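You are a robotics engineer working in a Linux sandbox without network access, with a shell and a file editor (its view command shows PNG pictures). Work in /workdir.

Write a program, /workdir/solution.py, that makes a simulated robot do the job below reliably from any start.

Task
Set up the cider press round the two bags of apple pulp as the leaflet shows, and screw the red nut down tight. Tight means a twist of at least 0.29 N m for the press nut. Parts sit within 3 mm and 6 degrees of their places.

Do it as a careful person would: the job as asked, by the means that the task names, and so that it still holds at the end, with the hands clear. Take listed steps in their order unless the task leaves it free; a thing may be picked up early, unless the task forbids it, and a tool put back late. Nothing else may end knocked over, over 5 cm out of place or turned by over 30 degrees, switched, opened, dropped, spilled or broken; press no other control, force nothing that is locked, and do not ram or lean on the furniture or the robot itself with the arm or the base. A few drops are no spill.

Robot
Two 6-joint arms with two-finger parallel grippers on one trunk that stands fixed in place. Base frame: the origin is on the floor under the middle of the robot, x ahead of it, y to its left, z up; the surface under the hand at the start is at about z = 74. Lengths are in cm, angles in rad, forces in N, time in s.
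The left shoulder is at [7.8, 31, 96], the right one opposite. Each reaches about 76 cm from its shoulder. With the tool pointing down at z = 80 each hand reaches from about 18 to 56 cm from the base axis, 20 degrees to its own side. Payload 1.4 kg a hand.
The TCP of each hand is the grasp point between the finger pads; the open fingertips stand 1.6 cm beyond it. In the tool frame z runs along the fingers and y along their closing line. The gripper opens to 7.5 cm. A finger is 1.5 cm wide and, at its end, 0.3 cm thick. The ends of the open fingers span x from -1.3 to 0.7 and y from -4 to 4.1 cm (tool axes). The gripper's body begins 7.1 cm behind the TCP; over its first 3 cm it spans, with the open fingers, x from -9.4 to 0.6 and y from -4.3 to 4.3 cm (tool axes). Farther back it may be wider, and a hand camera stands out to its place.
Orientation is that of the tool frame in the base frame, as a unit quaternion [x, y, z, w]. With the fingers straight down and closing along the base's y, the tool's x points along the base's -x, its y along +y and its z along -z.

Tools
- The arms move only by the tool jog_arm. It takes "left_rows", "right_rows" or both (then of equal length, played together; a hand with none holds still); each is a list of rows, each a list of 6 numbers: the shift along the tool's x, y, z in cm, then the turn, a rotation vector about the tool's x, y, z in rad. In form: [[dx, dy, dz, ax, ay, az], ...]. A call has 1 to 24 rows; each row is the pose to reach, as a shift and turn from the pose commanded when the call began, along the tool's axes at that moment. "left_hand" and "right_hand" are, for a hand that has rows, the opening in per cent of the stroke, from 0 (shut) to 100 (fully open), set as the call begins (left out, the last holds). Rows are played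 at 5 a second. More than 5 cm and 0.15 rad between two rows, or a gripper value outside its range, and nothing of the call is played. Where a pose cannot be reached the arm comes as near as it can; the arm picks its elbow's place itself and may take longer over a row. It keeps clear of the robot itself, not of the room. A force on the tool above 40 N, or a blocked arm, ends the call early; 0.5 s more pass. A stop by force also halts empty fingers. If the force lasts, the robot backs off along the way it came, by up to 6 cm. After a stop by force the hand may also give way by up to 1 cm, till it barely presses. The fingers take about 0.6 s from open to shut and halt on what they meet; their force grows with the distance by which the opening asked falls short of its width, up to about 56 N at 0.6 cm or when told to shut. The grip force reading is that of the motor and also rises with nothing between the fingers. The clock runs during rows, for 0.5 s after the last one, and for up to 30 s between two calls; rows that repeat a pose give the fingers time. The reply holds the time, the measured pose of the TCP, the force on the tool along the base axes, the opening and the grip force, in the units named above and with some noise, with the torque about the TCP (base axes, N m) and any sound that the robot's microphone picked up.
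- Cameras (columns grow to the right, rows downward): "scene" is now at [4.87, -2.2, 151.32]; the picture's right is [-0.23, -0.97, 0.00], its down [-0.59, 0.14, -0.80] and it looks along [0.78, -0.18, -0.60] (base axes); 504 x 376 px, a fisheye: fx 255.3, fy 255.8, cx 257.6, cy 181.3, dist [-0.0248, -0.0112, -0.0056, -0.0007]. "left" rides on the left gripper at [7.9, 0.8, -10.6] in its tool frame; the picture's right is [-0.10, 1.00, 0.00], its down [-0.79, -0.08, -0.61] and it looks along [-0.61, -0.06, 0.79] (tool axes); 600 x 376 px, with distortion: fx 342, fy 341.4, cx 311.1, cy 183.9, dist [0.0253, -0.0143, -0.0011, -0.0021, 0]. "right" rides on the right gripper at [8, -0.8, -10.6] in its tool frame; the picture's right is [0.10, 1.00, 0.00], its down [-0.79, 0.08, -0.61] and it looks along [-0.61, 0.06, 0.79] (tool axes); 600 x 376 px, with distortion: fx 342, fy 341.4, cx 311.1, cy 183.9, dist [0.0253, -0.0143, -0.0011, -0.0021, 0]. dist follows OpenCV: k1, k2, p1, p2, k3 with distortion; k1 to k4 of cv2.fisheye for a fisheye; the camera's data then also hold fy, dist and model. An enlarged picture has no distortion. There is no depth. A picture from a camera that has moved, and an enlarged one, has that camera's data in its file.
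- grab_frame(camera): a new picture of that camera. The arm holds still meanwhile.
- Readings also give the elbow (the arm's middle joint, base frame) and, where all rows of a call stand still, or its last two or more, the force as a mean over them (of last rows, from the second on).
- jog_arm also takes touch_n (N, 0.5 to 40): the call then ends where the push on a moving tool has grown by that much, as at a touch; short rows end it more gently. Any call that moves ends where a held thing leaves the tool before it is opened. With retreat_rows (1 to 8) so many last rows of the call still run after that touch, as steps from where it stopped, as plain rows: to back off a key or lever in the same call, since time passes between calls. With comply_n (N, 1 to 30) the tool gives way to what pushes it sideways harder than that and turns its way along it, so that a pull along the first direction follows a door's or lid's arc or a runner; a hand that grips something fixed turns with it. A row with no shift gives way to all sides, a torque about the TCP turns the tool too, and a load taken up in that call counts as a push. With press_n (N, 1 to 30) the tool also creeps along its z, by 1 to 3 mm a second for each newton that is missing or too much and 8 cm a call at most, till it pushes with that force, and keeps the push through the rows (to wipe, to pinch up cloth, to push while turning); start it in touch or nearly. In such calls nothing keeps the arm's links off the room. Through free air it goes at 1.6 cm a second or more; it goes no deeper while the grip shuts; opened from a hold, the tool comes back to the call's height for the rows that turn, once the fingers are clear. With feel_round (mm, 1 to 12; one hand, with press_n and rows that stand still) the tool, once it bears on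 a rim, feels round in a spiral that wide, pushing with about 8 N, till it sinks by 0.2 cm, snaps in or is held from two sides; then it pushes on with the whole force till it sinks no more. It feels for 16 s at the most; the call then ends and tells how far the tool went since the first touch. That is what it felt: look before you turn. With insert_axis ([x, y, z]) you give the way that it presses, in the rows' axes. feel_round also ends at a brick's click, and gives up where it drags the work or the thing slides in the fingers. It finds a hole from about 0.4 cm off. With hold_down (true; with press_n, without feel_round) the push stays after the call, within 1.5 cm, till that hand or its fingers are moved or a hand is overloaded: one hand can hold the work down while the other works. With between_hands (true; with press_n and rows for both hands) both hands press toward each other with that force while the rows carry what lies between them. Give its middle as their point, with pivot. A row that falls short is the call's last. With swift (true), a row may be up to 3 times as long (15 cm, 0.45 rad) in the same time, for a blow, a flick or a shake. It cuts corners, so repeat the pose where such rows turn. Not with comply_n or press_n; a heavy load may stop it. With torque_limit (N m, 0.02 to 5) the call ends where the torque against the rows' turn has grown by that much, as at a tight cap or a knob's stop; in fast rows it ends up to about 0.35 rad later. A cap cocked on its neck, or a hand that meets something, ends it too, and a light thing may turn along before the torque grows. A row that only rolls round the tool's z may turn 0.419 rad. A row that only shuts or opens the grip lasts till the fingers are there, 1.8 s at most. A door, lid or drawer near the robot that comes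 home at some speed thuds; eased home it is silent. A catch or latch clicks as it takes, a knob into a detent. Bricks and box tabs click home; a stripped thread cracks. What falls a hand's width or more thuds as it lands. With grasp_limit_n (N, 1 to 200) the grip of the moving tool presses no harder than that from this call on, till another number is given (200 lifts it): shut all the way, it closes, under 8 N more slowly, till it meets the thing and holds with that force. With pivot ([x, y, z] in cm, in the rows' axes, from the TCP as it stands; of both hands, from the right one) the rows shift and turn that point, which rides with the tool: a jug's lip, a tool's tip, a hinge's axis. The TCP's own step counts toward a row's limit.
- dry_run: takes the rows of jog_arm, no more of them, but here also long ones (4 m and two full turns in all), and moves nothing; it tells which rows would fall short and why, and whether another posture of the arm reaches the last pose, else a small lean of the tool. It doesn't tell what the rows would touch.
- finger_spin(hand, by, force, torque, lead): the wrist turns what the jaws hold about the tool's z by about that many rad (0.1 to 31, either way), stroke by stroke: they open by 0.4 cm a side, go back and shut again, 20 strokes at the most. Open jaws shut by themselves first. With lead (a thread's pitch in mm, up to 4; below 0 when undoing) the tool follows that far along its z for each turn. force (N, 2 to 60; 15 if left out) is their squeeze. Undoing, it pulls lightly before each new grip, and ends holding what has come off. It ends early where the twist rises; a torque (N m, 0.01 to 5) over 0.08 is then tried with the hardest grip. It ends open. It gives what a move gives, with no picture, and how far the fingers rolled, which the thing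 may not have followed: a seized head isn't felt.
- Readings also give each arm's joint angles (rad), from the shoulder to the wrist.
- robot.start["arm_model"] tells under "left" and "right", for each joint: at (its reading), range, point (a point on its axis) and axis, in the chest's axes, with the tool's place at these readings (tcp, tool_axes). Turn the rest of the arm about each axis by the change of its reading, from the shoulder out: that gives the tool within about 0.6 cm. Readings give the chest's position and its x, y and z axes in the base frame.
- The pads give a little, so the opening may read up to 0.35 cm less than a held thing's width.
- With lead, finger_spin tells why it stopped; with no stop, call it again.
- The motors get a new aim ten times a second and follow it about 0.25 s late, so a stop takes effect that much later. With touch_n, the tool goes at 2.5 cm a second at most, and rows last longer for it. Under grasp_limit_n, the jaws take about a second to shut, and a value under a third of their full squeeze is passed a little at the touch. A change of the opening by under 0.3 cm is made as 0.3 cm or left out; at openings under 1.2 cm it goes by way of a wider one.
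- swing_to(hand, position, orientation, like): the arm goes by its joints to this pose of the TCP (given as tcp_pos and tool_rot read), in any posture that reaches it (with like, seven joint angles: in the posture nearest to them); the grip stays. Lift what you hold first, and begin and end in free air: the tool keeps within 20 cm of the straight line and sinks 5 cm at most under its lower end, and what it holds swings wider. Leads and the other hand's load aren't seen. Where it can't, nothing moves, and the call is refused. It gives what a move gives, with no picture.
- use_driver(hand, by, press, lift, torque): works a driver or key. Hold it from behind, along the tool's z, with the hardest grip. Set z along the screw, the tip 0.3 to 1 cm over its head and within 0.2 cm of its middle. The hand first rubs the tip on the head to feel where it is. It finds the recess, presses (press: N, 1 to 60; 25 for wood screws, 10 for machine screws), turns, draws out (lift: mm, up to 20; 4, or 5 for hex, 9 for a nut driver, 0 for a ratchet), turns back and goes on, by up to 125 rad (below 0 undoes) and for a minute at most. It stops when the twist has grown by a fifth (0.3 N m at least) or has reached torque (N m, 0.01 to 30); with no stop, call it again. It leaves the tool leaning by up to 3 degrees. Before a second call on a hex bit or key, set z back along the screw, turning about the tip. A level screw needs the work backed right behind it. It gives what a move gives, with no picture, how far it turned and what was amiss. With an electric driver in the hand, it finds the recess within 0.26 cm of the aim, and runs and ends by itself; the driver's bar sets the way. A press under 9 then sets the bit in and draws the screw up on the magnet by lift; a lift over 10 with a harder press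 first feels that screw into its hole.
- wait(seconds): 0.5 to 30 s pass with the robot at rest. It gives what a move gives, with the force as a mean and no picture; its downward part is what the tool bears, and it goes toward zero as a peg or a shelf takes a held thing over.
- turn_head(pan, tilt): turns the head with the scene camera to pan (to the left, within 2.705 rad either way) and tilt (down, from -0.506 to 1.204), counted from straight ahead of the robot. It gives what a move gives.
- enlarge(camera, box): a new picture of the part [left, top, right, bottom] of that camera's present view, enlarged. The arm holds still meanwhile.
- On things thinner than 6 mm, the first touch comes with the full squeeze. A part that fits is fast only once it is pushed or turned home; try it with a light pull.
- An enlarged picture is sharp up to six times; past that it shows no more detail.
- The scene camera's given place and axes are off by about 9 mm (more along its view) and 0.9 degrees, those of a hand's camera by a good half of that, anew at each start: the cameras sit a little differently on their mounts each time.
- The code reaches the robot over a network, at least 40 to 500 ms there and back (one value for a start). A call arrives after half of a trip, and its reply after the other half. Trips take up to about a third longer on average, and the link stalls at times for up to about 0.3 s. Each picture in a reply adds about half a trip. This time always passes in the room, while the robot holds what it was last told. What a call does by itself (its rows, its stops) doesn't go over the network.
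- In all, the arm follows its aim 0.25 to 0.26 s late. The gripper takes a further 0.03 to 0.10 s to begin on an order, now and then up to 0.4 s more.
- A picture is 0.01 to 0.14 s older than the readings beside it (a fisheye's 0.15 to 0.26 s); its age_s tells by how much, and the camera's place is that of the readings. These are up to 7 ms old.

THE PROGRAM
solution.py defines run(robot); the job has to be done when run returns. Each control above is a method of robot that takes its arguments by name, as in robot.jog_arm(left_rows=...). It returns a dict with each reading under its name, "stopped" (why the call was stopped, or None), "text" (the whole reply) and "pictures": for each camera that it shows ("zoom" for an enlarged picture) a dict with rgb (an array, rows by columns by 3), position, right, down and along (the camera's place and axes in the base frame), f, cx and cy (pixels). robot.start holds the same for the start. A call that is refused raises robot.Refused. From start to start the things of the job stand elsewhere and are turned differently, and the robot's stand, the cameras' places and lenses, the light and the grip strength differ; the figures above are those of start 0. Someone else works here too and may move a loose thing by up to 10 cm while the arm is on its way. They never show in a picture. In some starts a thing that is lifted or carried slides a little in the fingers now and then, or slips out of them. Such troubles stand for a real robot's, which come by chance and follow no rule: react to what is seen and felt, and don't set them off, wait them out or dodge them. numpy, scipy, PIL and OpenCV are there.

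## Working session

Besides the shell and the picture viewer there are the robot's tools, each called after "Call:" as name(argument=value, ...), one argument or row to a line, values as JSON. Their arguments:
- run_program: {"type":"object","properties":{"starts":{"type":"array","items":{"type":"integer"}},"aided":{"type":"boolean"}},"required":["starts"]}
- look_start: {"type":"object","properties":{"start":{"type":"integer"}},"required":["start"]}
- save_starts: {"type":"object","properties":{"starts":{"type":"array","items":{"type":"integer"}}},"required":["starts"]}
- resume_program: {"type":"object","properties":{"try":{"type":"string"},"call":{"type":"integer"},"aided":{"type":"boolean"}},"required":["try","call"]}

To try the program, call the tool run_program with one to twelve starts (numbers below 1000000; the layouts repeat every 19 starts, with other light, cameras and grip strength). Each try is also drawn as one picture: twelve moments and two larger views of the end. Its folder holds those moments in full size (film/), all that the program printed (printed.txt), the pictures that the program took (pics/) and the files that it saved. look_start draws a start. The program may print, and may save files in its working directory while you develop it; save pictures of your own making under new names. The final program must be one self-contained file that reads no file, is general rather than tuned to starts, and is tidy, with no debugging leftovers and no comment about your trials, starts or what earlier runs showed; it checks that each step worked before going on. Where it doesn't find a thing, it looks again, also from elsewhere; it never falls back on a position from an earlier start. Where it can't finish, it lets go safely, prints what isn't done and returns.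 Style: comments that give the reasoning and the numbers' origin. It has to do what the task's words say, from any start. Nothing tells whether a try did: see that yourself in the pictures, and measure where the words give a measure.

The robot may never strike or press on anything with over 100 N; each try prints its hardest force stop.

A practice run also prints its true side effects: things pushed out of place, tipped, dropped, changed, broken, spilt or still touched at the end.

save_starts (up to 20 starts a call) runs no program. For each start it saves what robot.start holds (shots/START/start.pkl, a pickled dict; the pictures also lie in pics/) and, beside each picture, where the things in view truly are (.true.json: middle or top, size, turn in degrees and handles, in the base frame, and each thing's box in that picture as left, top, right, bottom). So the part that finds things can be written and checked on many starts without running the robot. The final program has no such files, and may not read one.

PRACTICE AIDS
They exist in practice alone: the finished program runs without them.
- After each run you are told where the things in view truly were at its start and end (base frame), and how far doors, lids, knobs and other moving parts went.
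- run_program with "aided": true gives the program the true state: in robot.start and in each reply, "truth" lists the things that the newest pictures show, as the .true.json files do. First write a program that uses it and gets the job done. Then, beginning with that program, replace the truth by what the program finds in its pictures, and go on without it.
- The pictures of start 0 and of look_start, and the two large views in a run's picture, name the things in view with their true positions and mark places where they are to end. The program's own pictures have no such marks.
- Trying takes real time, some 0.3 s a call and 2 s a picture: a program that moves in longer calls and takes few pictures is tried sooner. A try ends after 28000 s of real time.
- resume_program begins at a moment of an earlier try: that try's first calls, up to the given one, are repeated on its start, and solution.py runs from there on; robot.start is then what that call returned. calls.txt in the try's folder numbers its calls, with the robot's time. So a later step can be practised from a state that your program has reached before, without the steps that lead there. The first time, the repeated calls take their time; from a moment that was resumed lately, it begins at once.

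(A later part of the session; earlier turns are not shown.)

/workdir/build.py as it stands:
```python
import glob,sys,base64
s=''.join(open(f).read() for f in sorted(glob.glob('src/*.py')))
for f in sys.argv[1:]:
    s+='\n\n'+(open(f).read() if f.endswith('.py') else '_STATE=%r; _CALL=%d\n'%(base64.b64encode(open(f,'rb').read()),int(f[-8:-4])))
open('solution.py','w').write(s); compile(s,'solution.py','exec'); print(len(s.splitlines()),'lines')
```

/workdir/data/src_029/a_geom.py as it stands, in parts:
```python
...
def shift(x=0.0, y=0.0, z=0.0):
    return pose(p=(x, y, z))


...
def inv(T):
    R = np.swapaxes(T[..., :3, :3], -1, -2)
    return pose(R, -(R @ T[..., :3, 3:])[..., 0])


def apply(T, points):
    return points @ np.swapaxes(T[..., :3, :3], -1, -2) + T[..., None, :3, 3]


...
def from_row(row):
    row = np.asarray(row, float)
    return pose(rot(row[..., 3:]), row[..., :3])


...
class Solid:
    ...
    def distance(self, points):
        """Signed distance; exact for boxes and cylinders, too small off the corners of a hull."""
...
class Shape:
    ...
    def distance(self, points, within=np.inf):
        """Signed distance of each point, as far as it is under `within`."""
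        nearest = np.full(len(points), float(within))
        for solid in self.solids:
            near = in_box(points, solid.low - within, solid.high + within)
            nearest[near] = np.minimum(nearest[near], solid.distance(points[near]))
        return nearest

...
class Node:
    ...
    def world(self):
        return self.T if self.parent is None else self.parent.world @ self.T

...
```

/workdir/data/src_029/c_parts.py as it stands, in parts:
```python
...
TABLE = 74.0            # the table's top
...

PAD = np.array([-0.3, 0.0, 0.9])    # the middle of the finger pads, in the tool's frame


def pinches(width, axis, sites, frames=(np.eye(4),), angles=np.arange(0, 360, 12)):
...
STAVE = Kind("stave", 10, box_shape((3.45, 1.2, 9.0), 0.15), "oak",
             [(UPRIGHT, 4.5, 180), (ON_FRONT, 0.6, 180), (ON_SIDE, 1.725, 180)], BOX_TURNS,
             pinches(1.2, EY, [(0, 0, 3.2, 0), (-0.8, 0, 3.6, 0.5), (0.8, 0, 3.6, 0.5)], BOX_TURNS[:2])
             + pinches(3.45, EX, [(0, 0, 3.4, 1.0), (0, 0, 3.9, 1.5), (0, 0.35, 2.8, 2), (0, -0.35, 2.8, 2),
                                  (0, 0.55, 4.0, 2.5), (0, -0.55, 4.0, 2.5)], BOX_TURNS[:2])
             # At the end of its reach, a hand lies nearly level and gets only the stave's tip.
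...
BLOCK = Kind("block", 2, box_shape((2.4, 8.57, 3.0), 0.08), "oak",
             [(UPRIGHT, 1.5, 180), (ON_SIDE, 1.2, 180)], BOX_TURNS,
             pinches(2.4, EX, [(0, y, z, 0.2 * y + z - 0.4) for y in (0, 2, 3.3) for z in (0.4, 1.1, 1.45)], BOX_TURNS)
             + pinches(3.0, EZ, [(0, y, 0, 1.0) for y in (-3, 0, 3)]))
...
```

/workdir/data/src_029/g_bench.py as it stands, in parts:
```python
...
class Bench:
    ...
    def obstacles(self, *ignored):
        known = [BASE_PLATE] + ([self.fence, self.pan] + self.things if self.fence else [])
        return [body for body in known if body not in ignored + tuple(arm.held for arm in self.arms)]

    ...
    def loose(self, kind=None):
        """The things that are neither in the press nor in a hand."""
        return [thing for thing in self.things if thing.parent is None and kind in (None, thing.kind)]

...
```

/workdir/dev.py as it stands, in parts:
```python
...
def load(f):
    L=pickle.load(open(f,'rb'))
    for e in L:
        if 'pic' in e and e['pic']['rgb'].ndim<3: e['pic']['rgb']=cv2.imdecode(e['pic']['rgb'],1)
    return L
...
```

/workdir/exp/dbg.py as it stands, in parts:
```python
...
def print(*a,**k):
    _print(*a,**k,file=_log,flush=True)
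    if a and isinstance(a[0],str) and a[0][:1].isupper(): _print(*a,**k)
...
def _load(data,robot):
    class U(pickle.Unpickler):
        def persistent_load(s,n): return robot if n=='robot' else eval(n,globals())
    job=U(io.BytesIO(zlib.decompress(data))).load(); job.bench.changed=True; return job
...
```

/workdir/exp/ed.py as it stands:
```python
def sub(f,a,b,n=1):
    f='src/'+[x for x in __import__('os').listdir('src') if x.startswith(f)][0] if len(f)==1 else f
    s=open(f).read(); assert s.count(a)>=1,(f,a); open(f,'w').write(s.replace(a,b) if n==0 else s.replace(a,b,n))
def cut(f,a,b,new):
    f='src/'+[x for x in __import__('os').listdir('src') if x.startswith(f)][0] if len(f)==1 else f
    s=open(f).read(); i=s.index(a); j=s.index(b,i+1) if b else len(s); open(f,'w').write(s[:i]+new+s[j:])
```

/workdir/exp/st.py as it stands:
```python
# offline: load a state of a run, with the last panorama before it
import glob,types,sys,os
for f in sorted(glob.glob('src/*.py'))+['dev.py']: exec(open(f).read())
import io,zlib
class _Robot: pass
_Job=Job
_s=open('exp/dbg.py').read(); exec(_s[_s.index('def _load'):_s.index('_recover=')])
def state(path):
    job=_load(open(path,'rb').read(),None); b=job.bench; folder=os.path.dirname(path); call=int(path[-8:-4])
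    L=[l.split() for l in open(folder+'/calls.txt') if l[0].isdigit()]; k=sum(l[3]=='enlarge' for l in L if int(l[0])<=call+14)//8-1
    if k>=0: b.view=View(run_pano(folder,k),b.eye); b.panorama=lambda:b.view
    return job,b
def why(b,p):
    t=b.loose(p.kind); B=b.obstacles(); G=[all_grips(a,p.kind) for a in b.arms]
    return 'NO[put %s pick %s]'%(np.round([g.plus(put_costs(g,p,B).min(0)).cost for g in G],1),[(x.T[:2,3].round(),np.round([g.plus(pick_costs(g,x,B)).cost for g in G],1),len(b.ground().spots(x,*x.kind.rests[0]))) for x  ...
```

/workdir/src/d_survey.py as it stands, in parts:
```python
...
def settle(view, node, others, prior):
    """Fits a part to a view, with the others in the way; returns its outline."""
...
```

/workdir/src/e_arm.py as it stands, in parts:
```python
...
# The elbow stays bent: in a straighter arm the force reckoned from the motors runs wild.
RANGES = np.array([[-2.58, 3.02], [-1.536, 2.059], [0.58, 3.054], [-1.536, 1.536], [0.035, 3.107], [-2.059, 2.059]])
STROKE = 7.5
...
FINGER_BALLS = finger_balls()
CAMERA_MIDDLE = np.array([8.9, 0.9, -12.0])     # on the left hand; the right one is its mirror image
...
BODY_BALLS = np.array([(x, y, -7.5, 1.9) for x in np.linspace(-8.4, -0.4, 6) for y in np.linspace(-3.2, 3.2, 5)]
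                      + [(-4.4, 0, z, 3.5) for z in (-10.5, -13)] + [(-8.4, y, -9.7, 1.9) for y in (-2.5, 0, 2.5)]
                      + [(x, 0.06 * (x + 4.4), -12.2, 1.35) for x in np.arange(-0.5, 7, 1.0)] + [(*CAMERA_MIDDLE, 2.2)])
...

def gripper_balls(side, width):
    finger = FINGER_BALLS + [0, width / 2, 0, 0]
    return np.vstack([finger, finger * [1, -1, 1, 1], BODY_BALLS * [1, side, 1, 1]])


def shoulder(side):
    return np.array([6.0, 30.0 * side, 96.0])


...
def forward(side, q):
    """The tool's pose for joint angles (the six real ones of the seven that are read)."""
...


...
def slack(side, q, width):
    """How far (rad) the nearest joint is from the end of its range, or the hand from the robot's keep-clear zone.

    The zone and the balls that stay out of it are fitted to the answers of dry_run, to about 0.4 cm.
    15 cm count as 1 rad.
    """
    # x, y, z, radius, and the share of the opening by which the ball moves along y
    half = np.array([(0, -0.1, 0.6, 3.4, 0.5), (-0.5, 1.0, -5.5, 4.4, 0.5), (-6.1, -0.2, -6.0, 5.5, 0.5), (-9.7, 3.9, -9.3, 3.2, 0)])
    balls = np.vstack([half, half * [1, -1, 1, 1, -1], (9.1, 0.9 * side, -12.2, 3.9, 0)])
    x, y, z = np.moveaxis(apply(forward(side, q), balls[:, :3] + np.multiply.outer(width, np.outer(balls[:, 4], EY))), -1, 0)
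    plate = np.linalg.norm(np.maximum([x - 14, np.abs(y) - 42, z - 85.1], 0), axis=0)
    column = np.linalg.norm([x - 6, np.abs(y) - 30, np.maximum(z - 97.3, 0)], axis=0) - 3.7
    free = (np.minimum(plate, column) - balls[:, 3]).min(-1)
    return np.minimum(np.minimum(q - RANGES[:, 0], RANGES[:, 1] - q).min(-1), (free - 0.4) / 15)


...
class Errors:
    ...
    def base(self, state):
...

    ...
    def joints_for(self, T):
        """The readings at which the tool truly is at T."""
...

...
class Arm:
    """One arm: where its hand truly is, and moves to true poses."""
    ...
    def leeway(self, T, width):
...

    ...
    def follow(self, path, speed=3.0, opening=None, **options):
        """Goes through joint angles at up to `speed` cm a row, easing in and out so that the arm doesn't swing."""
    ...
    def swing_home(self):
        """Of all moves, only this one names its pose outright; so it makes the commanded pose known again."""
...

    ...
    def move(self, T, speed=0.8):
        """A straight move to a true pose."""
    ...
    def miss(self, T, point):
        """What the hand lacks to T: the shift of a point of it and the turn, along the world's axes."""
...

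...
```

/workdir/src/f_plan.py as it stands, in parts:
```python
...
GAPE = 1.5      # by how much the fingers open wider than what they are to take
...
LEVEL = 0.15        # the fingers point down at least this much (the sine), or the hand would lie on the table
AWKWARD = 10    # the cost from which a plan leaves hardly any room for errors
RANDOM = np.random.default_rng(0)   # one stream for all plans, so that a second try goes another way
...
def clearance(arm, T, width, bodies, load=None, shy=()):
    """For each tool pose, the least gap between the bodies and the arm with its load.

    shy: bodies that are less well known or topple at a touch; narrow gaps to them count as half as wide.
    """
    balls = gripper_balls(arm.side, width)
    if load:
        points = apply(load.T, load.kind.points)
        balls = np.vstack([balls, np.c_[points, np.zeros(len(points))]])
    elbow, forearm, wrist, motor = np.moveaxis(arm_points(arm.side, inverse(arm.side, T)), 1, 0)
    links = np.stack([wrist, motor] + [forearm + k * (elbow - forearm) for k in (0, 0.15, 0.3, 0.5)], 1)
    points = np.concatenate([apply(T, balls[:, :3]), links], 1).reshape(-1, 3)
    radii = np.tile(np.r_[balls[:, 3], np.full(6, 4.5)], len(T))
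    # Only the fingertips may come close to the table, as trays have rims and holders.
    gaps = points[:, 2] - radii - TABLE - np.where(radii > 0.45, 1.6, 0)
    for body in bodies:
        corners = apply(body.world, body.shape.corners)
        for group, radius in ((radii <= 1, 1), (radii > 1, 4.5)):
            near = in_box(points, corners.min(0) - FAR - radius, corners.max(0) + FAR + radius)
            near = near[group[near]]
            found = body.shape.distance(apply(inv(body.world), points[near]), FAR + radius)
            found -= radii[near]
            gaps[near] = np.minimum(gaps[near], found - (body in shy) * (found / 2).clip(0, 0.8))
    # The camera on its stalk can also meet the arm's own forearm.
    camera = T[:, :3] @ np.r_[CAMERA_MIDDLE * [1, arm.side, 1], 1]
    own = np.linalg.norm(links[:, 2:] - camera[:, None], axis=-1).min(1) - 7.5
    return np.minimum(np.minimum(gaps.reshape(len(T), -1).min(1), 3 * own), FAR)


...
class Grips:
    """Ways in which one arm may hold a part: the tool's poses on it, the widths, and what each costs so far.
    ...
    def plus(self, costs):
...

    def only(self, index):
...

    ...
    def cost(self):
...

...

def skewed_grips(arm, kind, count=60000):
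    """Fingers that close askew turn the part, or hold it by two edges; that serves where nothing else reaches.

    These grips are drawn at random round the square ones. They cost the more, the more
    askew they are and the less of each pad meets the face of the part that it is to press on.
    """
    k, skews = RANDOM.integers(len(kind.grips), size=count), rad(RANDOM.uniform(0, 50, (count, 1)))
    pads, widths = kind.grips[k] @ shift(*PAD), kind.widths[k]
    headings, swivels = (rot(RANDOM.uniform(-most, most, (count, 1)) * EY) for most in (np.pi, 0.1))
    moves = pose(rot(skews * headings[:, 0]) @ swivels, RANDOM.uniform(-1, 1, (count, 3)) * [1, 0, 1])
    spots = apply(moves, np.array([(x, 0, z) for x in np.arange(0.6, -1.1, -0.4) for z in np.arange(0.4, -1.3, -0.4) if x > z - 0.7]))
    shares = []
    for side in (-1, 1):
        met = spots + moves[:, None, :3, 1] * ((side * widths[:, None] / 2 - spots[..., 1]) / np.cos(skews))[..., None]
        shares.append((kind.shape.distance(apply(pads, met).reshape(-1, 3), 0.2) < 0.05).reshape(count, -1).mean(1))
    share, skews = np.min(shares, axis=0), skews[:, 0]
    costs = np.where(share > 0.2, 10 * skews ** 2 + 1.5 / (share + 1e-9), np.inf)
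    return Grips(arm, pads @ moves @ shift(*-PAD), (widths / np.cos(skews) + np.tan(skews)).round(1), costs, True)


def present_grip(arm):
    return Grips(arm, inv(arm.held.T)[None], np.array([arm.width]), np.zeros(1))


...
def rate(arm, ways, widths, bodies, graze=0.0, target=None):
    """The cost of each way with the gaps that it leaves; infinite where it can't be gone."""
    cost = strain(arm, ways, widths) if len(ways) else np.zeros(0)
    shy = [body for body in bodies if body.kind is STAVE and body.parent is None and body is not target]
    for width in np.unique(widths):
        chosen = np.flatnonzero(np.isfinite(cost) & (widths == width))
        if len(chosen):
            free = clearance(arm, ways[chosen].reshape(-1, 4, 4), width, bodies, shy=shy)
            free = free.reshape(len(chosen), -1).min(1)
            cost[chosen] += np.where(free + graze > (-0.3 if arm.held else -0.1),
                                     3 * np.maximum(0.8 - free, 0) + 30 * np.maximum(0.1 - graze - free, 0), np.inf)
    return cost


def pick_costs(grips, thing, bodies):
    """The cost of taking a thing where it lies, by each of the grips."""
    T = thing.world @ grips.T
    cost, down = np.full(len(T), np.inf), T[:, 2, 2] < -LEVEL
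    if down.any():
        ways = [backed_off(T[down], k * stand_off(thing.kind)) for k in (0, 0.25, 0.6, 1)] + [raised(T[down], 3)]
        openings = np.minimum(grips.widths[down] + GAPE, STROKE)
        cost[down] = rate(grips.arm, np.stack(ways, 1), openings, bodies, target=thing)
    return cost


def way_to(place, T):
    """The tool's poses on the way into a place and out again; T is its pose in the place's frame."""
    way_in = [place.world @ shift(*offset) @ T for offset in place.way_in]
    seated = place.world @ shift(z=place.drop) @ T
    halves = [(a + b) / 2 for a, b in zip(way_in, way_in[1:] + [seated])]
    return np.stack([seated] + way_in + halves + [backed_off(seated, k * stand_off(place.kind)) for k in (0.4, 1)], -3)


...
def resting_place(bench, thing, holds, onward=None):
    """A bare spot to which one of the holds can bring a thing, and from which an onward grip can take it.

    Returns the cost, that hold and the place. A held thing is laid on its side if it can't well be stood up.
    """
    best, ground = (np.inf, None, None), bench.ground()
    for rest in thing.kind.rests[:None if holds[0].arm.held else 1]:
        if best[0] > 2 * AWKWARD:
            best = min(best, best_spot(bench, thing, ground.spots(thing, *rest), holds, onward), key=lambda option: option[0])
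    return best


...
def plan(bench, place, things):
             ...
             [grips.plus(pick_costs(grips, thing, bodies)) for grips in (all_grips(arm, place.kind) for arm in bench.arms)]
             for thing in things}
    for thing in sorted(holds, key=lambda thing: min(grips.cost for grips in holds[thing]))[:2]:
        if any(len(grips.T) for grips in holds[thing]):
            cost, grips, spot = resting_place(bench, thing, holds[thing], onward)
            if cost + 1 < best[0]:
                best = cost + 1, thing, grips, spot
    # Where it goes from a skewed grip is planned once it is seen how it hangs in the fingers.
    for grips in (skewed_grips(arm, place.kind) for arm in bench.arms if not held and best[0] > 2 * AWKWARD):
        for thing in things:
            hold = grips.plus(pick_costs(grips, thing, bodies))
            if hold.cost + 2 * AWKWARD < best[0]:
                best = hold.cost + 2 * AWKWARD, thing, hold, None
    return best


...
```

```bash
cd /workdir && export OMP_NUM_THREADS=1 OPENBLAS_NUM_THREADS=1; cat > /tmp/e.py <<'E'
exec(open('exp/ed.py').read())
sub('e','half = np.array([(0, -0.1, 0.6, 3.4, 0.5), (-0.5, 1.0, -5.5, 4.4, 0.5), (-6.1, -0.2, -6.0, 5.5, 0.5), (-9.7, 3.9, -9.3, 3.2, 0)])','''half = np.array([(0, -0.1, 0.7, 3.4, 0.5), (-0.1, 0.9, -5.5, 4.2, 0.5), (-6.2, -0.3, -5.9, 5.5, 0.5),
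                     (-9.7, 3.9, -9.3, 3.2, 0)])''')
sub('e','np.abs(y) - 42, z - 85.1]','np.abs(y) - 42, np.abs(z - 82.4) - 2.7]')
sub('e','(free - 0.4) / 15','(free - 0.25) / 15')
E
python3 /tmp/e.py; cat > /tmp/a.py <<'E'
exec(open('exp/st.py').read())
np.set_printoptions(precision=2,suppress=True,linewidth=190)
def show(b,t):
  for a in b.arms:
    t0=time.time(); g=skewed_grips(a,t.kind); n=len(g.T); c=pick_costs(g,t,b.obstacles()); print(a.name,n,np.isfinite(c).sum(),'%.1fs'%(time.time()-t0))
    for i in np.argsort(c+g.costs)[:4]:
        if np.isfinite(c[i]):
            T=t.world@g.T[i]; print('   room %.2f cost %.1f+%.1f w %.1f'%(a.leeway(T,g.widths[i]+GAPE),c[i],g.costs[i],g.widths[i]),a.errors.joints_for(T),'z',T[:3,2],'y',T[:3,1],'pad',(g.T[i]@np.r_[PAD,1])[:3],clearance(a,T[None],g.widths[i]+GAPE,b.obstacles()))
job,b=state('runs/029_start94/state1005.bin'); t=b.loose(BLOCK)[0]
for x in (20.0,20.7):
    t.T=shift(x,-30,75.9); show(b,t)
job=_load(open('runs/029_start89/state0902.bin','rb').read(),None); b=job.bench
t=[t for t in b.loose(STAVE) if t.T[0,3]>70][0]
for a in b.arms:
    print('robot frame',(inv(a.errors.base(a.errors.state))@t.T)[:3,3])
    g=skewed_grips(a,STAVE,400000); T=t.T@g.T; k=np.flatnonzero((T[:,2,2]<0.05)&(T[:,0,2]>0.6)); g=g.only(k); T=t.T@g.T
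    q=a.errors.joints_for(T); k=np.flatnonzero((q[:,2]>0.35)&(np.abs(q[:,5])<2)); g=g.only(k); T=t.T@g.T; q=a.errors.joints_for(T)
    cam=(T[:,2]@np.r_[CAMERA_MIDDLE*[1,a.side,1],1])-TABLE-1.75
    for e in (0.58,0.5,0.42):
      for m in (2.0,1.0,0.5):
        k=np.flatnonzero((q[:,2]>e)&(cam>m))
        if len(k):
            i=k[0]; print(a.name,e,m,len(k),'cost %.1f w %.1f'%(g.costs[i],g.widths[i]),q[i],'z',T[i,:3,2],'y',T[i,:3,1],'pad',(g.T[i]@np.r_[PAD,1])[:3],cam[i].round(1))
E
python3 /tmp/a.py
```

```text
left 46448 0 4.4s
right 46404 0 4.5s
left 46572 0 5.3s
right 46566 61 14.3s
   room 0.01 cost 10.7+3.1 w 2.8 [ 0.15  0.31  2.58  0.61  1.72 -1.4 ] z [-0.26 -0.18 -0.95] y [-0.97  0.04  0.26] pad [ 0.   -3.36  0.48] [0.56]
   room 0.01 cost 12.7+2.3 w 2.7 [-0.05  0.25  2.59  0.64  1.32 -1.67] z [-0.25  0.27 -0.93] y [-0.97 -0.03  0.25] pad [ 0.    0.7  -0.06] [0.41]
   room 0.01 cost 11.6+3.5 w 2.8 [-0.01  0.26  2.55  0.71  1.36 -1.74] z [-0.3   0.21 -0.93] y [-0.95 -0.14  0.28] pad [0.   0.49 0.52] [0.57]
   room 0.01 cost 12.5+2.7 w 2.7 [-0.56  0.44  2.43  0.7   1.48  0.91] z [-0.25  0.27 -0.93] y [ 0.97  0.11 -0.23] pad [-0.   -2.37  0.38] [0.46]
robot frame [76.77  0.89 77.26]
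left 0.58 0.5 1 cost 10.5 w 5.0 [ 0.4   1.56  0.58 -0.43  1.52 -0.65] z [ 0.9  -0.42 -0.13] y [0.41 0.7  0.59] pad [0.   0.18 3.14] 0.7
left 0.5 2.0 3 cost 11.1 w 5.2 [ 0.38  1.54  0.5  -0.21  1.4  -0.73] z [ 0.83 -0.5  -0.25] y [0.53 0.59 0.61] pad [0.   0.33 3.36] 2.8
left 0.5 1.0 4 cost 9.6 w 5.0 [ 0.34  1.56  0.55 -0.38  1.27 -0.68] z [ 0.79 -0.59 -0.15] y [0.55 0.6  0.58] pad [0.   0.2  3.26] 1.0
left 0.5 0.5 7 cost 7.5 w 4.3 [ 0.37  1.55  0.53 -0.34  1.41 -0.49] z [ 0.86 -0.49 -0.16] y [0.51 0.74 0.43] pad [0.   0.06 3.71] 0.7
left 0.42 2.0 3 cost 11.1 w 5.2 [ 0.38  1.54  0.5  -0.21  1.4  -0.73] z [ 0.83 -0.5  -0.25] y [0.53 0.59 0.61] pad [0.   0.33 3.36] 2.8
left 0.42 1.0 6 cost 6.9 w 4.6 [ 0.38  1.55  0.48 -0.22  1.42 -0.58] z [ 0.85 -0.48 -0.23] y [0.53 0.69 0.5 ] pad [0.   0.28 3.16] 1.6
left 0.42 0.5 16 cost 5.6 w 3.6 [ 0.34  1.55  0.45 -0.21  1.41 -0.01] z [ 0.86 -0.47 -0.21] y [ 0.47  0.88 -0.04] pad [0.   0.33 4.15] 0.5
robot frame [76.21  1.97 78.42]
right 0.58 2.0 4 cost 10.2 w 2.9 [ 0.45  1.52  0.62 -0.45  1.56 -0.81] z [ 0.87  0.46 -0.17] y [-0.44  0.57 -0.7 ] pad [-1.    0.    3.03] 2.2
right 0.58 1.0 10 cost 6.9 w 2.0 [ 0.39  1.49  0.61 -0.36  1.35 -0.54] z [ 0.79  0.58 -0.2 ] y [-0.6   0.66 -0.45] pad [-1.24  0.    3.57] 1.3
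right 0.58 0.5 15 cost 6.3 w 2.0 [ 0.38  1.51  0.62 -0.46  1.29 -0.57] z [ 0.77  0.63 -0.15] y [-0.61  0.63 -0.49] pad [-1.09  0.    3.52] 0.6
right 0.5 2.0 7 cost 7.5 w 2.0 [ 0.41  1.49  0.54 -0.26  1.43 -0.52] z [ 0.81  0.53 -0.25] y [-0.58  0.69 -0.43] pad [-1.12  0.    4.02] 2.3
right 0.5 1.0 15 cost 6.5 w 2.1 [ 0.4   1.53  0.5  -0.28  1.32 -0.66] z [ 0.77  0.6  -0.22] y [-0.61  0.58 -0.53] pad [-0.85  0.    3.41] 2.0
right 0.5 0.5 24 cost 5.5 w 2.0 [ 0.39  1.54  0.54 -0.37  1.31 -0.57] z [ 0.77  0.61 -0.18] y [-0.61  0.64 -0.47] pad [-0.85  0.    3.15] 0.7
right 0.42 2.0 13 cost 6.4 w 1.9 [ 0.37  1.53  0.48 -0.22  1.26 -0.56] z [ 0.74  0.63 -0.24] y [-0.67  0.61 -0.43] pad [-1.23  0.    3.77] 2.0
right 0.42 1.0 27 cost 5.6 w 2.0 [ 0.41  1.56  0.46 -0.3   1.43 -0.47] z [ 0.82  0.53 -0.19] y [-0.56  0.72 -0.4 ] pad [-0.41  0.    3.74] 1.1
right 0.42 0.5 40 cost 4.8 w 1.9 [ 0.37  1.57  0.46 -0.3   1.26 -0.52] z [ 0.74  0.64 -0.2 ] y [-0.65  0.63 -0.42] pad [-0.89  0.    3.14] 0.6
```

```bash
cd /workdir && cat > exp/straight.py <<'E'
np.set_printoptions(precision=2,suppress=True,linewidth=190)
def run(robot):
    arms=[Arm(robot,n) for n in ('left','right')]
    for a in arms: a.follow([a.rest]); a.swing_home()
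    a=arms[1]
    def Q(e,up=0): return np.array([0.41,1.49-0.1-up+(0.54-e)*.49,e,-0.26+(0.54-e)*.51,1.43,-0.52])
    try:
        a.follow([Q(1.2,.15)]); a.follow([Q(.8)],1.2)
        for e in (.7,.62,.56,.5,.62,.5,.44,.56,.44,.38,.5,.33,.6):
            T=forward(-1,Q(e)); a.move(T,.5); f=a.force; a.settle(T,.1); print(e,a.q[2].round(2),f,a.force,a.miss(T,PAD)[:3],a.trim[:3])
    except Trouble as t: print(t,a.force,a.q)
E
python3 build.py exp/straight.py
```

```text
2570 lines
```

Call:
run_program(
  starts=[18,2],
)

```text
start 18: the program ran to its end; ended at 36 s after 17 calls; force stops 0; side effects: none; picture: runs/031_start18/film.png
truly, at the start (base frame, cm): press pan middle [32.2, -8.6, 83.8], turned -88.0 degrees; oak stave middle [20.4, 22.3, 78.9], turned 59.0 degrees; oak stave middle [26.5, 18.0, 78.9], turned -90.0 degrees; oak stave middle [29.9, 20.0, 78.9], turned -70.0 degrees; oak stave middle [37.2, 22.7, 78.9], turned 160.0 degrees; oak stave middle [44.5, 18.0, 78.9], turned -90.0 degrees; oak stave middle [20.5, 11.0, 78.9], turned -90.0 degrees; oak stave middle [26.5, 11.0, 78.9], turned -90.0 degrees; oak stave middle [23.6, 12.2, 78.9], turned 98.0 degrees; oak stave middle [38.5, 11.0, 78.9], turned -90.0 degrees; oak stave middle [46.9, 13.3, 78.9], turned -30.0 degrees; basket hoop middle [39.3, -42.5, 75.3], turned -90.0 degrees; pulp bag middle [40.0, 28.0, 77.6], turned 0.0 degrees; half board middle [26.6, -45.2, 76.1], turned -90.0 degrees; press block middle [19.5, -31.0, 75.9], turned 0.0 degrees; pulp bag middle [25.0, 28.0, 77.6], turned 0.0 degrees
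truly, at the end (base frame, cm): press pan middle [32.2, -8.6, 83.8], turned -88.0 degrees; oak stave middle [20.4, 22.3, 78.9], turned 59.0 degrees; oak stave middle [26.5, 18.0, 78.9], turned -90.0 degrees; oak stave middle [29.9, 20.0, 78.9], turned -70.0 degrees; oak stave middle [37.2, 22.7, 78.9], turned 160.0 degrees; oak stave middle [44.5, 18.0, 78.9], turned -90.0 degrees; oak stave middle [20.5, 11.0, 78.9], turned -90.0 degrees; oak stave middle [26.5, 11.0, 78.9], turned -90.0 degrees; oak stave middle [23.6, 12.2, 78.9], turned 98.0 degrees; oak stave middle [38.5, 11.0, 78.9], turned -90.0 degrees; oak stave middle [46.9, 13.3, 78.9], turned -30.0 degrees; basket hoop middle [39.3, -42.5, 75.3], turned -90.0 degrees; pulp bag middle [40.0, 28.0, 77.6], turned 0.0 degrees; half board middle [26.6, -45.2, 76.1], turned -90.0 degrees; press block middle [19.5, -31.0, 75.9], turned 0.0 degrees; pulp bag middle [25.0, 28.0, 77.6], turned 0.0 degrees
0.7 0.7 [-1.7 -1.8  1.6] [-1.4 -0.7  0.1] [-0.02 -0.04  0.04] [-0.03  0.01 -0.64]
0.62 0.61 [-8.2 -3.5  0.8] [ 2.7  0.2 -0.9] [-0.01  0.02 -0.03] [0.07 0.01 0.65]
0.56 0.56 [1.3 1.  0.4] [-2.5 -1.7  0.7] [-0.02 -0.02 -0.04] [ 0.01  0.03 -0.34]
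the right arm can't reach there [-2.5 -1.7  0.7] [ 0.41  1.38  0.56 -0.27  1.43 -0.52]

start 2: the program ran to its end; ended at 36 s after 21 calls; force stops 0; side effects: none; picture: runs/031_start2/film.png
truly, at the start (base frame, cm): press pan middle [38.1, -14.0, 83.8], turned -94.0 degrees; oak stave middle [23.1, 12.0, 78.9], turned 67.0 degrees; oak stave middle [31.5, 13.0, 78.9], turned -90.0 degrees; oak stave middle [37.5, 13.0, 78.9], turned -90.0 degrees; oak stave middle [40.8, 14.5, 78.9], turned -117.0 degrees; oak stave middle [55.4, -3.7, 78.5], turned 66.0 degrees; oak stave middle [25.5, 6.0, 78.9], turned -90.0 degrees; oak stave middle [28.9, 3.6, 78.9], turned 58.0 degrees; oak stave middle [40.7, 3.6, 78.9], turned 81.0 degrees; oak stave middle [43.5, 6.0, 78.9], turned -90.0 degrees; oak stave middle [47.6, 3.7, 78.9], turned 118.0 degrees; basket hoop middle [44.3, -47.5, 75.3], turned -90.0 degrees; pulp bag middle [45.0, 23.0, 77.6], turned 0.0 degrees; half board middle [31.6, -50.2, 76.1], turned -90.0 degrees; press block middle [24.5, -36.0, 75.9], turned 0.0 degrees; pulp bag middle [31.4, 23.1, 77.6], turned -55.0 degrees
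truly, at the end (base frame, cm): press pan middle [38.1, -14.0, 83.8], turned -94.0 degrees; oak stave middle [23.1, 12.0, 78.9], turned 67.0 degrees; oak stave middle [31.5, 13.0, 78.9], turned -90.0 degrees; oak stave middle [37.5, 13.0, 78.9], turned -90.0 degrees; oak stave middle [40.8, 14.5, 78.9], turned -117.0 degrees; oak stave middle [55.4, -3.7, 78.5], turned 66.0 degrees; oak stave middle [25.5, 6.0, 78.9], turned -90.0 degrees; oak stave middle [28.9, 3.6, 78.9], turned 58.0 degrees; oak stave middle [40.7, 3.6, 78.9], turned 81.0 degrees; oak stave middle [43.5, 6.0, 78.9], turned -90.0 degrees; oak stave middle [47.6, 3.7, 78.9], turned 118.0 degrees; basket hoop middle [44.3, -47.5, 75.3], turned -90.0 degrees; pulp bag middle [45.0, 23.0, 77.6], turned 0.0 degrees; half board middle [31.6, -50.2, 76.1], turned -90.0 degrees; pulp bag middle [31.4, 23.1, 77.6], turned -55.0 degrees; half board middle [31.6, -36.8, 76.1], turned -90.0 degrees
0.7 0.7 [-1.4 -1.1 -0.5] [ 0.3  0.  -0.4] [-0.06  0.    0.04] [-0.02 -0.   -0.21]
0.62 0.6 [-5.9 -2.7  1.2] [ 2.4  1.  -0.8] [-0.08  0.02 -0.34] [0.14 0.01 0.92]
0.56 0.56 [ 0.2 -0.1  0.7] [-1.3 -0.5  0.3] [-0.03 -0.02  0.09] [-0.03  0.05 -0.55]
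the right arm can't reach there [-1.3 -0.5  0.3] [ 0.41  1.38  0.56 -0.28  1.43 -0.52]
```

```bash
cd /workdir && sed -i 's/^    a=arms\[1\]/    a=arms[1]; RANGES[2,0]=0.26/' exp/straight.py && python3 build.py exp/straight.py
```

```text
2570 lines
```

Call:
run_program(
  starts=[13],
)

```text
start 13: the program ran to its end; ended at 72 s after 47 calls; force stops 0; side effects: none; picture: runs/032_start13/film.png
truly, at the start (base frame, cm): press pan middle [51.7, -15.6, 83.8], turned -94.0 degrees; oak stave middle [44.2, 18.3, 78.9], turned -123.0 degrees; oak stave middle [48.6, 17.1, 78.9], turned -55.0 degrees; oak stave middle [51.9, 14.8, 78.9], turned -90.0 degrees; oak stave middle [37.4, 19.1, 78.9], turned -83.0 degrees; oak stave middle [76.8, 1.7, 78.5], turned 57.0 degrees; oak stave middle [39.9, 7.8, 78.9], turned -90.0 degrees; oak stave middle [45.9, 7.8, 78.9], turned -90.0 degrees; oak stave middle [49.7, 7.2, 78.9], turned 106.0 degrees; oak stave middle [57.9, 7.8, 78.9], turned -90.0 degrees; oak stave middle [61.5, 8.7, 78.9], turned 69.0 degrees; basket hoop middle [59.3, -47.5, 75.3], turned -90.0 degrees; pulp bag middle [59.4, 24.8, 77.6], turned 0.0 degrees; half board middle [46.6, -50.2, 76.1], turned -90.0 degrees; press block middle [39.5, -36.0, 75.9], turned 0.0 degrees; pulp bag middle [44.4, 24.7, 77.6], turned 0.0 degrees
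truly, at the end (base frame, cm): press pan middle [51.7, -15.6, 83.8], turned -94.0 degrees; oak stave middle [44.2, 18.3, 78.9], turned -123.0 degrees; oak stave middle [48.6, 17.1, 78.9], turned -55.0 degrees; oak stave middle [51.9, 14.8, 78.9], turned -90.0 degrees; oak stave middle [37.4, 19.1, 78.9], turned -83.0 degrees; oak stave middle [76.8, 1.7, 78.5], turned 57.0 degrees; oak stave middle [39.9, 7.8, 78.9], turned -90.0 degrees; oak stave middle [45.9, 7.8, 78.9], turned -90.0 degrees; oak stave middle [49.7, 7.2, 78.9], turned 106.0 degrees; oak stave middle [57.9, 7.8, 78.9], turned -90.0 degrees; oak stave middle [61.5, 8.7, 78.9], turned 69.0 degrees; basket hoop middle [59.3, -47.5, 75.3], turned -90.0 degrees; pulp bag middle [59.4, 24.8, 77.6], turned 0.0 degrees; half board middle [46.6, -50.2, 76.1], turned -90.0 degrees; press block middle [39.5, -36.0, 75.9], turned 0.0 degrees; pulp bag middle [44.4, 24.7, 77.6], turned 0.0 degrees
0.7 0.7 [-1.8 -0.6  1.3] [-3.6 -1.6  1.1] [-0.03  0.05  0.12] [-0.01  0.07 -0.57]
0.62 0.62 [-4.  -1.5  0.4] [3.5 0.8 1. ] [-0.05 -0.04  0.05] [-0.08  0.15 -0.5 ]
0.56 0.57 [-6.  -3.6  0.4] [-6.  -3.6  0.4] [-0.01 -0.   -0.02] [-0.08  0.15 -0.5 ]
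0.5 0.51 [-8.3 -3.5  1. ] [-8.3 -3.5  1. ] [-0.03 -0.05  0.04] [-0.08  0.15 -0.5 ]
0.62 0.61 [ 3.6  1.5 -1.1] [ 1.   0.3 -0.2] [ 0.   -0.02  0.  ] [0.04 0.05 0.68]
0.5 0.5 [-8.2 -3.2  1.5] [ 0.4 -0.2 -0.3] [ 0.01 -0.02  0.12] [ 0.02  0.02 -0.15]
0.44 0.38 [-3.8 -1.8  0.1] [-6.2 -4.1  1.6] [-0.11 -0.11 -1.32] [0.12 0.04 0.82]
0.56 0.53 [ 1.9  1.2 -1. ] [ 1.9  1.2 -1. ] [-0.02 -0.02  0.03] [0.12 0.04 0.82]
0.44 0.45 [-6.9 -3.1  1.4] [ 0.4  0.1 -0.3] [ 0.02 -0.01  0.39] [-0.01  0.09 -0.13]
0.38 0.41 [-2.1 -2.1  1. ] [-2.1 -2.1  1. ] [ 0.02 -0.03 -0.17] [-0.01  0.09 -0.13]
0.5 0.52 [ 7.3  4.5 -2.6] [2.  0.3 0. ] [ 0.11 -0.01  0.29] [-0.03  0.07  0.23]
0.33 0.35 [-2.8 -0.6 -0.3] [-1.2 -0.1  0.2] [-0.04 -0.01  0.04] [ 0.02  0.09 -0.52]
0.6 0.59 [ 4.1  1.4 -0.5] [-1.  -0.8 -0.5] [ 0.    0.01 -0.02] [0.02 0.04 0.62]
```

```bash
cd /workdir && export OMP_NUM_THREADS=1 OPENBLAS_NUM_THREADS=1; grep -n 'gripper_balls' src/*.py exp/*.py dev.py | cut -c1-120; cat > /tmp/e.py <<'E'
exec(open('exp/ed.py').read())
sub('e','[0.58, 3.054]','[0.46, 3.054]')
cut('e','def gripper_balls','def shoulder','''def gripper_balls(side, widths):
    """For each opening, the balls that fill a hand."""
    fingers = FINGER_BALLS + np.multiply.outer(widths, [[0, 0.5, 0, 0]])
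    body = np.broadcast_to(BODY_BALLS * [1, side, 1, 1], (len(widths),) + BODY_BALLS.shape)
    return np.concatenate([fingers, fingers * [1, -1, 1, 1], body], 1)


''')
sub('f','''    balls = gripper_balls(arm.side, width)
    if load:
        points = apply(load.T, load.kind.points)
        balls = np.vstack([balls, np.c_[points, np.zeros(len(points))]])
''','''    balls = gripper_balls(arm.side, np.broadcast_to(width, len(T)))
    carried = apply(T @ load.T, load.kind.points) if load else np.zeros((len(T), 0, 3))
''')
sub('f','[apply(T, balls[:, :3]), links]','[apply(T, balls[..., :3]), carried, links]')
sub('f','np.r_[balls[:, 3], np.full(6, 4.5)]','np.r_[balls[0, :, 3], np.zeros(carried.shape[1]), np.full(6, 4.5)]')
cut('f','    for width in np.unique(widths):','def pick_costs','''    reached = np.flatnonzero(np.isfinite(cost))
    for first in range(0, len(reached), 200):       # in lots, to spare the memory
        lot = reached[first:first + 200]
        free = clearance(arm, ways[lot].reshape(-1, 4, 4), widths[lot].repeat(ways.shape[1]), bodies, shy=shy)
        free = free.reshape(len(lot), -1).min(1)
        cost[lot] += np.where(free + graze > (-0.3 if arm.held else -0.1),
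                              3 * np.maximum(0.8 - free, 0) + 30 * np.maximum(0.1 - graze - free, 0), np.inf)
    return cost


''')
cut('f','def skewed_grips','def present_grip','')
sub('f','def way_to(','''def pad_share(kind, square, widths, moves):
    """How much of the worse pad meets its face of the part, when it is moved from where it lies square on it."""
    spots = apply(moves, PAD_SPOTS - PAD)
    closing = moves[:, None, :3, 1] / moves[:, None, 1, 1:2]
    met = [apply(square, spots + closing * (side * widths[:, None, None] / 2 - spots[..., 1:2])) for side in (-1, 1)]
    return (kind.shape.distance(np.reshape(met, (-1, 3)), 0.2) < 0.05).reshape(2, len(moves), -1).mean(2).min(0)


def skewed_grips(arm, thing, bodies):
    """Fingers that close askew turn the part, or hold it by two edges; that serves where nothing else reaches.

    Such grips are bred from the square ones: round by round, the best are changed at random, by less and less.
    """
    kind = thing.kind
    k = np.flatnonzero((thing.world @ kind.grips)[:, 2, 2] < 0)
    rows = np.zeros((len(k), 6))
    for scale in (1, 0.7, 0.5, 0.35, 0.25, 0.15, 0.1):
        parents = RANDOM.integers(len(k), size=2500)
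        k, rows = k[parents], rows[parents] + scale * RANDOM.normal(size=(2500, 6)) * [0.5, 0, 0.5, 0.35, 0.1, 0.35]
        square, moves = kind.grips[k] @ shift(*PAD), from_row(rows)
        skews, shares = np.arccos(moves[:, 1, 1].clip(0.3, 1)), pad_share(kind, square, kind.widths[k], moves)
        grips, widths = square @ moves @ shift(*-PAD), kind.widths[k] / np.cos(skews) + np.tan(skews)
        costs, T, openings = 10 * skews ** 2 + 1.5 / (shares + 0.02), thing.world @ grips, np.minimum(widths + GAPE, STROKE)
        margins = np.min([15 * arm.leeway(T, openings), clearance(arm, T, openings, bodies), 20 * (-LEVEL - T[:, 2, 2]) + 0.5], 0)
        best = np.argsort(costs + 8 * np.maximum(0.8 - margins, 0))[:100]
        k, rows = k[best], rows[best]
    # Beyond some 45 degrees, the part would squirt out.
    grips = Grips(arm, grips[best], widths[best], np.where((shares > 0.2) & (skews < 0.85), costs, np.inf)[best], True)
    return grips.plus(pick_costs(grips, thing, bodies))


def way_to(''')
cut('f','    for grips in (skewed_grips','    return best','''    for thing, arm in itertools.product(things if not held and best[0] > 2 * AWKWARD else [], bench.arms):
        grips = skewed_grips(arm, thing, bodies)
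        if grips.cost + 2 * AWKWARD < best[0]:
            best = grips.cost + 2 * AWKWARD, thing, grips, None
''')
sub('c','''PAD = np.array([-0.3, 0.0, 0.9])    # the middle of the finger pads, in the tool's frame
''','''PAD = np.array([-0.3, 0.0, 0.9])    # the middle of the finger pads, in the tool's frame
PAD_SPOTS = np.array([(x, 0, z) for x in np.arange(0.3, -1.4, -0.4) for z in np.arange(1.3, -0.4, -0.4) if x > z - 1.9])
''')
E
python3 /tmp/e.py; cat > /tmp/a.py <<'E'
exec(open('exp/st.py').read())
np.set_printoptions(precision=2,suppress=True,linewidth=190)
def show(b,t):
  for a in b.arms:
   for rep in range(2):
    t0=time.time(); g=skewed_grips(a,t,b.obstacles()); print(a.name,len(g.T),'%.1fs'%(time.time()-t0))
    for i in range(min(1,len(g.T))):
            T=t.world@g.T[i]; print('   room %.2f cost %.1f w %.1f'%(a.leeway(T,g.widths[i]+GAPE),g.costs[i],g.widths[i]),a.errors.joints_for(T),'z',T[:3,2],'y',T[:3,1],'pad',(g.T[i]@np.r_[PAD,1])[:3],clearance(a,T[None],g.widths[i]+GAPE,b.obstacles()))
job,b=state('runs/029_start94/state1005.bin'); t=b.loose(BLOCK)[0]
for x in (20.0,20.7):
    t.T=shift(x,-30,75.9); show(b,t)
job=_load(open('runs/029_start89/state0902.bin','rb').read(),None); b=job.bench
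t=[t for t in b.loose(STAVE) if t.T[0,3]>70][0]; show(b,t)
E
python3 /tmp/a.py
```

```text
src/e_arm.py:67:def gripper_balls(side, width):
src/f_plan.py:22:    balls = gripper_balls(arm.side, width)
left 0 22.3s
left 0 21.9s
right 0 15.4s
right 0 14.4s
left 2 19.4s
   room 0.03 cost 16.8 w 2.8 [ 1.21  1.29  0.68  0.74  1.16 -0.09] z [-0.2  -0.54 -0.82] y [ 0.95  0.08 -0.29] pad [-0.    2.81  0.22] [0.46]
left 1 21.2s
   room 0.04 cost 18.9 w 2.9 [ 1.21  1.34  0.56  0.84  1.15 -0.07] z [-0.21 -0.52 -0.83] y [ 0.95  0.1  -0.31] pad [-0.    2.86  0.39] [0.55]
right 100 17.1s
   room 0.04 cost 14.0 w 2.9 [ 0.03  0.34  2.52  0.69  1.62 -1.55] z [-0.33 -0.05 -0.94] y [-0.94  0.01  0.33] pad [-0.   -3.47  0.23] [0.61]
right 98 17.5s
   room 0.04 cost 14.2 w 2.8 [ 0.06  0.3   2.54  0.67  1.54 -1.52] z [-0.31  0.02 -0.95] y [-0.95  0.01  0.31] pad [-0.   -1.61  0.23] [0.62]
left 95 23.0s
   room 0.05 cost 14.9 w 4.8 [ 0.39  1.53  0.51 -0.19  1.47 -0.63] z [ 0.86 -0.45 -0.26] y [0.51 0.67 0.54] pad [0.   0.54 3.33] [0.4]
left 77 22.7s
   room 0.05 cost 14.7 w 4.7 [ 0.39  1.52  0.51 -0.19  1.48 -0.6 ] z [ 0.86 -0.44 -0.26] y [0.51 0.69 0.52] pad [0.   0.56 3.38] [0.36]
right 0 26.2s
right 98 22.4s
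   room 0.05 cost 16.4 w 2.4 [ 0.47  1.52  0.51 -0.26  1.69 -0.55] z [ 0.91  0.35 -0.24] y [-0.42  0.74 -0.52] pad [-1.27  0.    3.76] [0.19]
```

```bash
cd /workdir; ls; wc -l src/*; ls runs | tail -20; free -m; nproc
```

```text
build.py
data
dev.py
exp
mont.py
pics
runs
shots
solution.py
src
start0
tab.py
   304 src/a_geom.py
   304 src/b_view.py
   248 src/c_parts.py
   388 src/d_survey.py
   307 src/e_arm.py
   322 src/f_plan.py
   250 src/g_bench.py
   307 src/h_work.py
   138 src/i_job.py
  2568 total
028_start62
028_start64
028_start67
028_start68
028_start70
028_start71
028_start72
028_start75
029_start6
029_start76
029_start79
029_start86
029_start87
029_start89
029_start91
029_start94
030_start18
031_start18
031_start2
032_start13
               total        used        free      shared  buff/cache   available
Mem:            3984         375        3521          13         336        3609
Swap:              0           0           0
2
```

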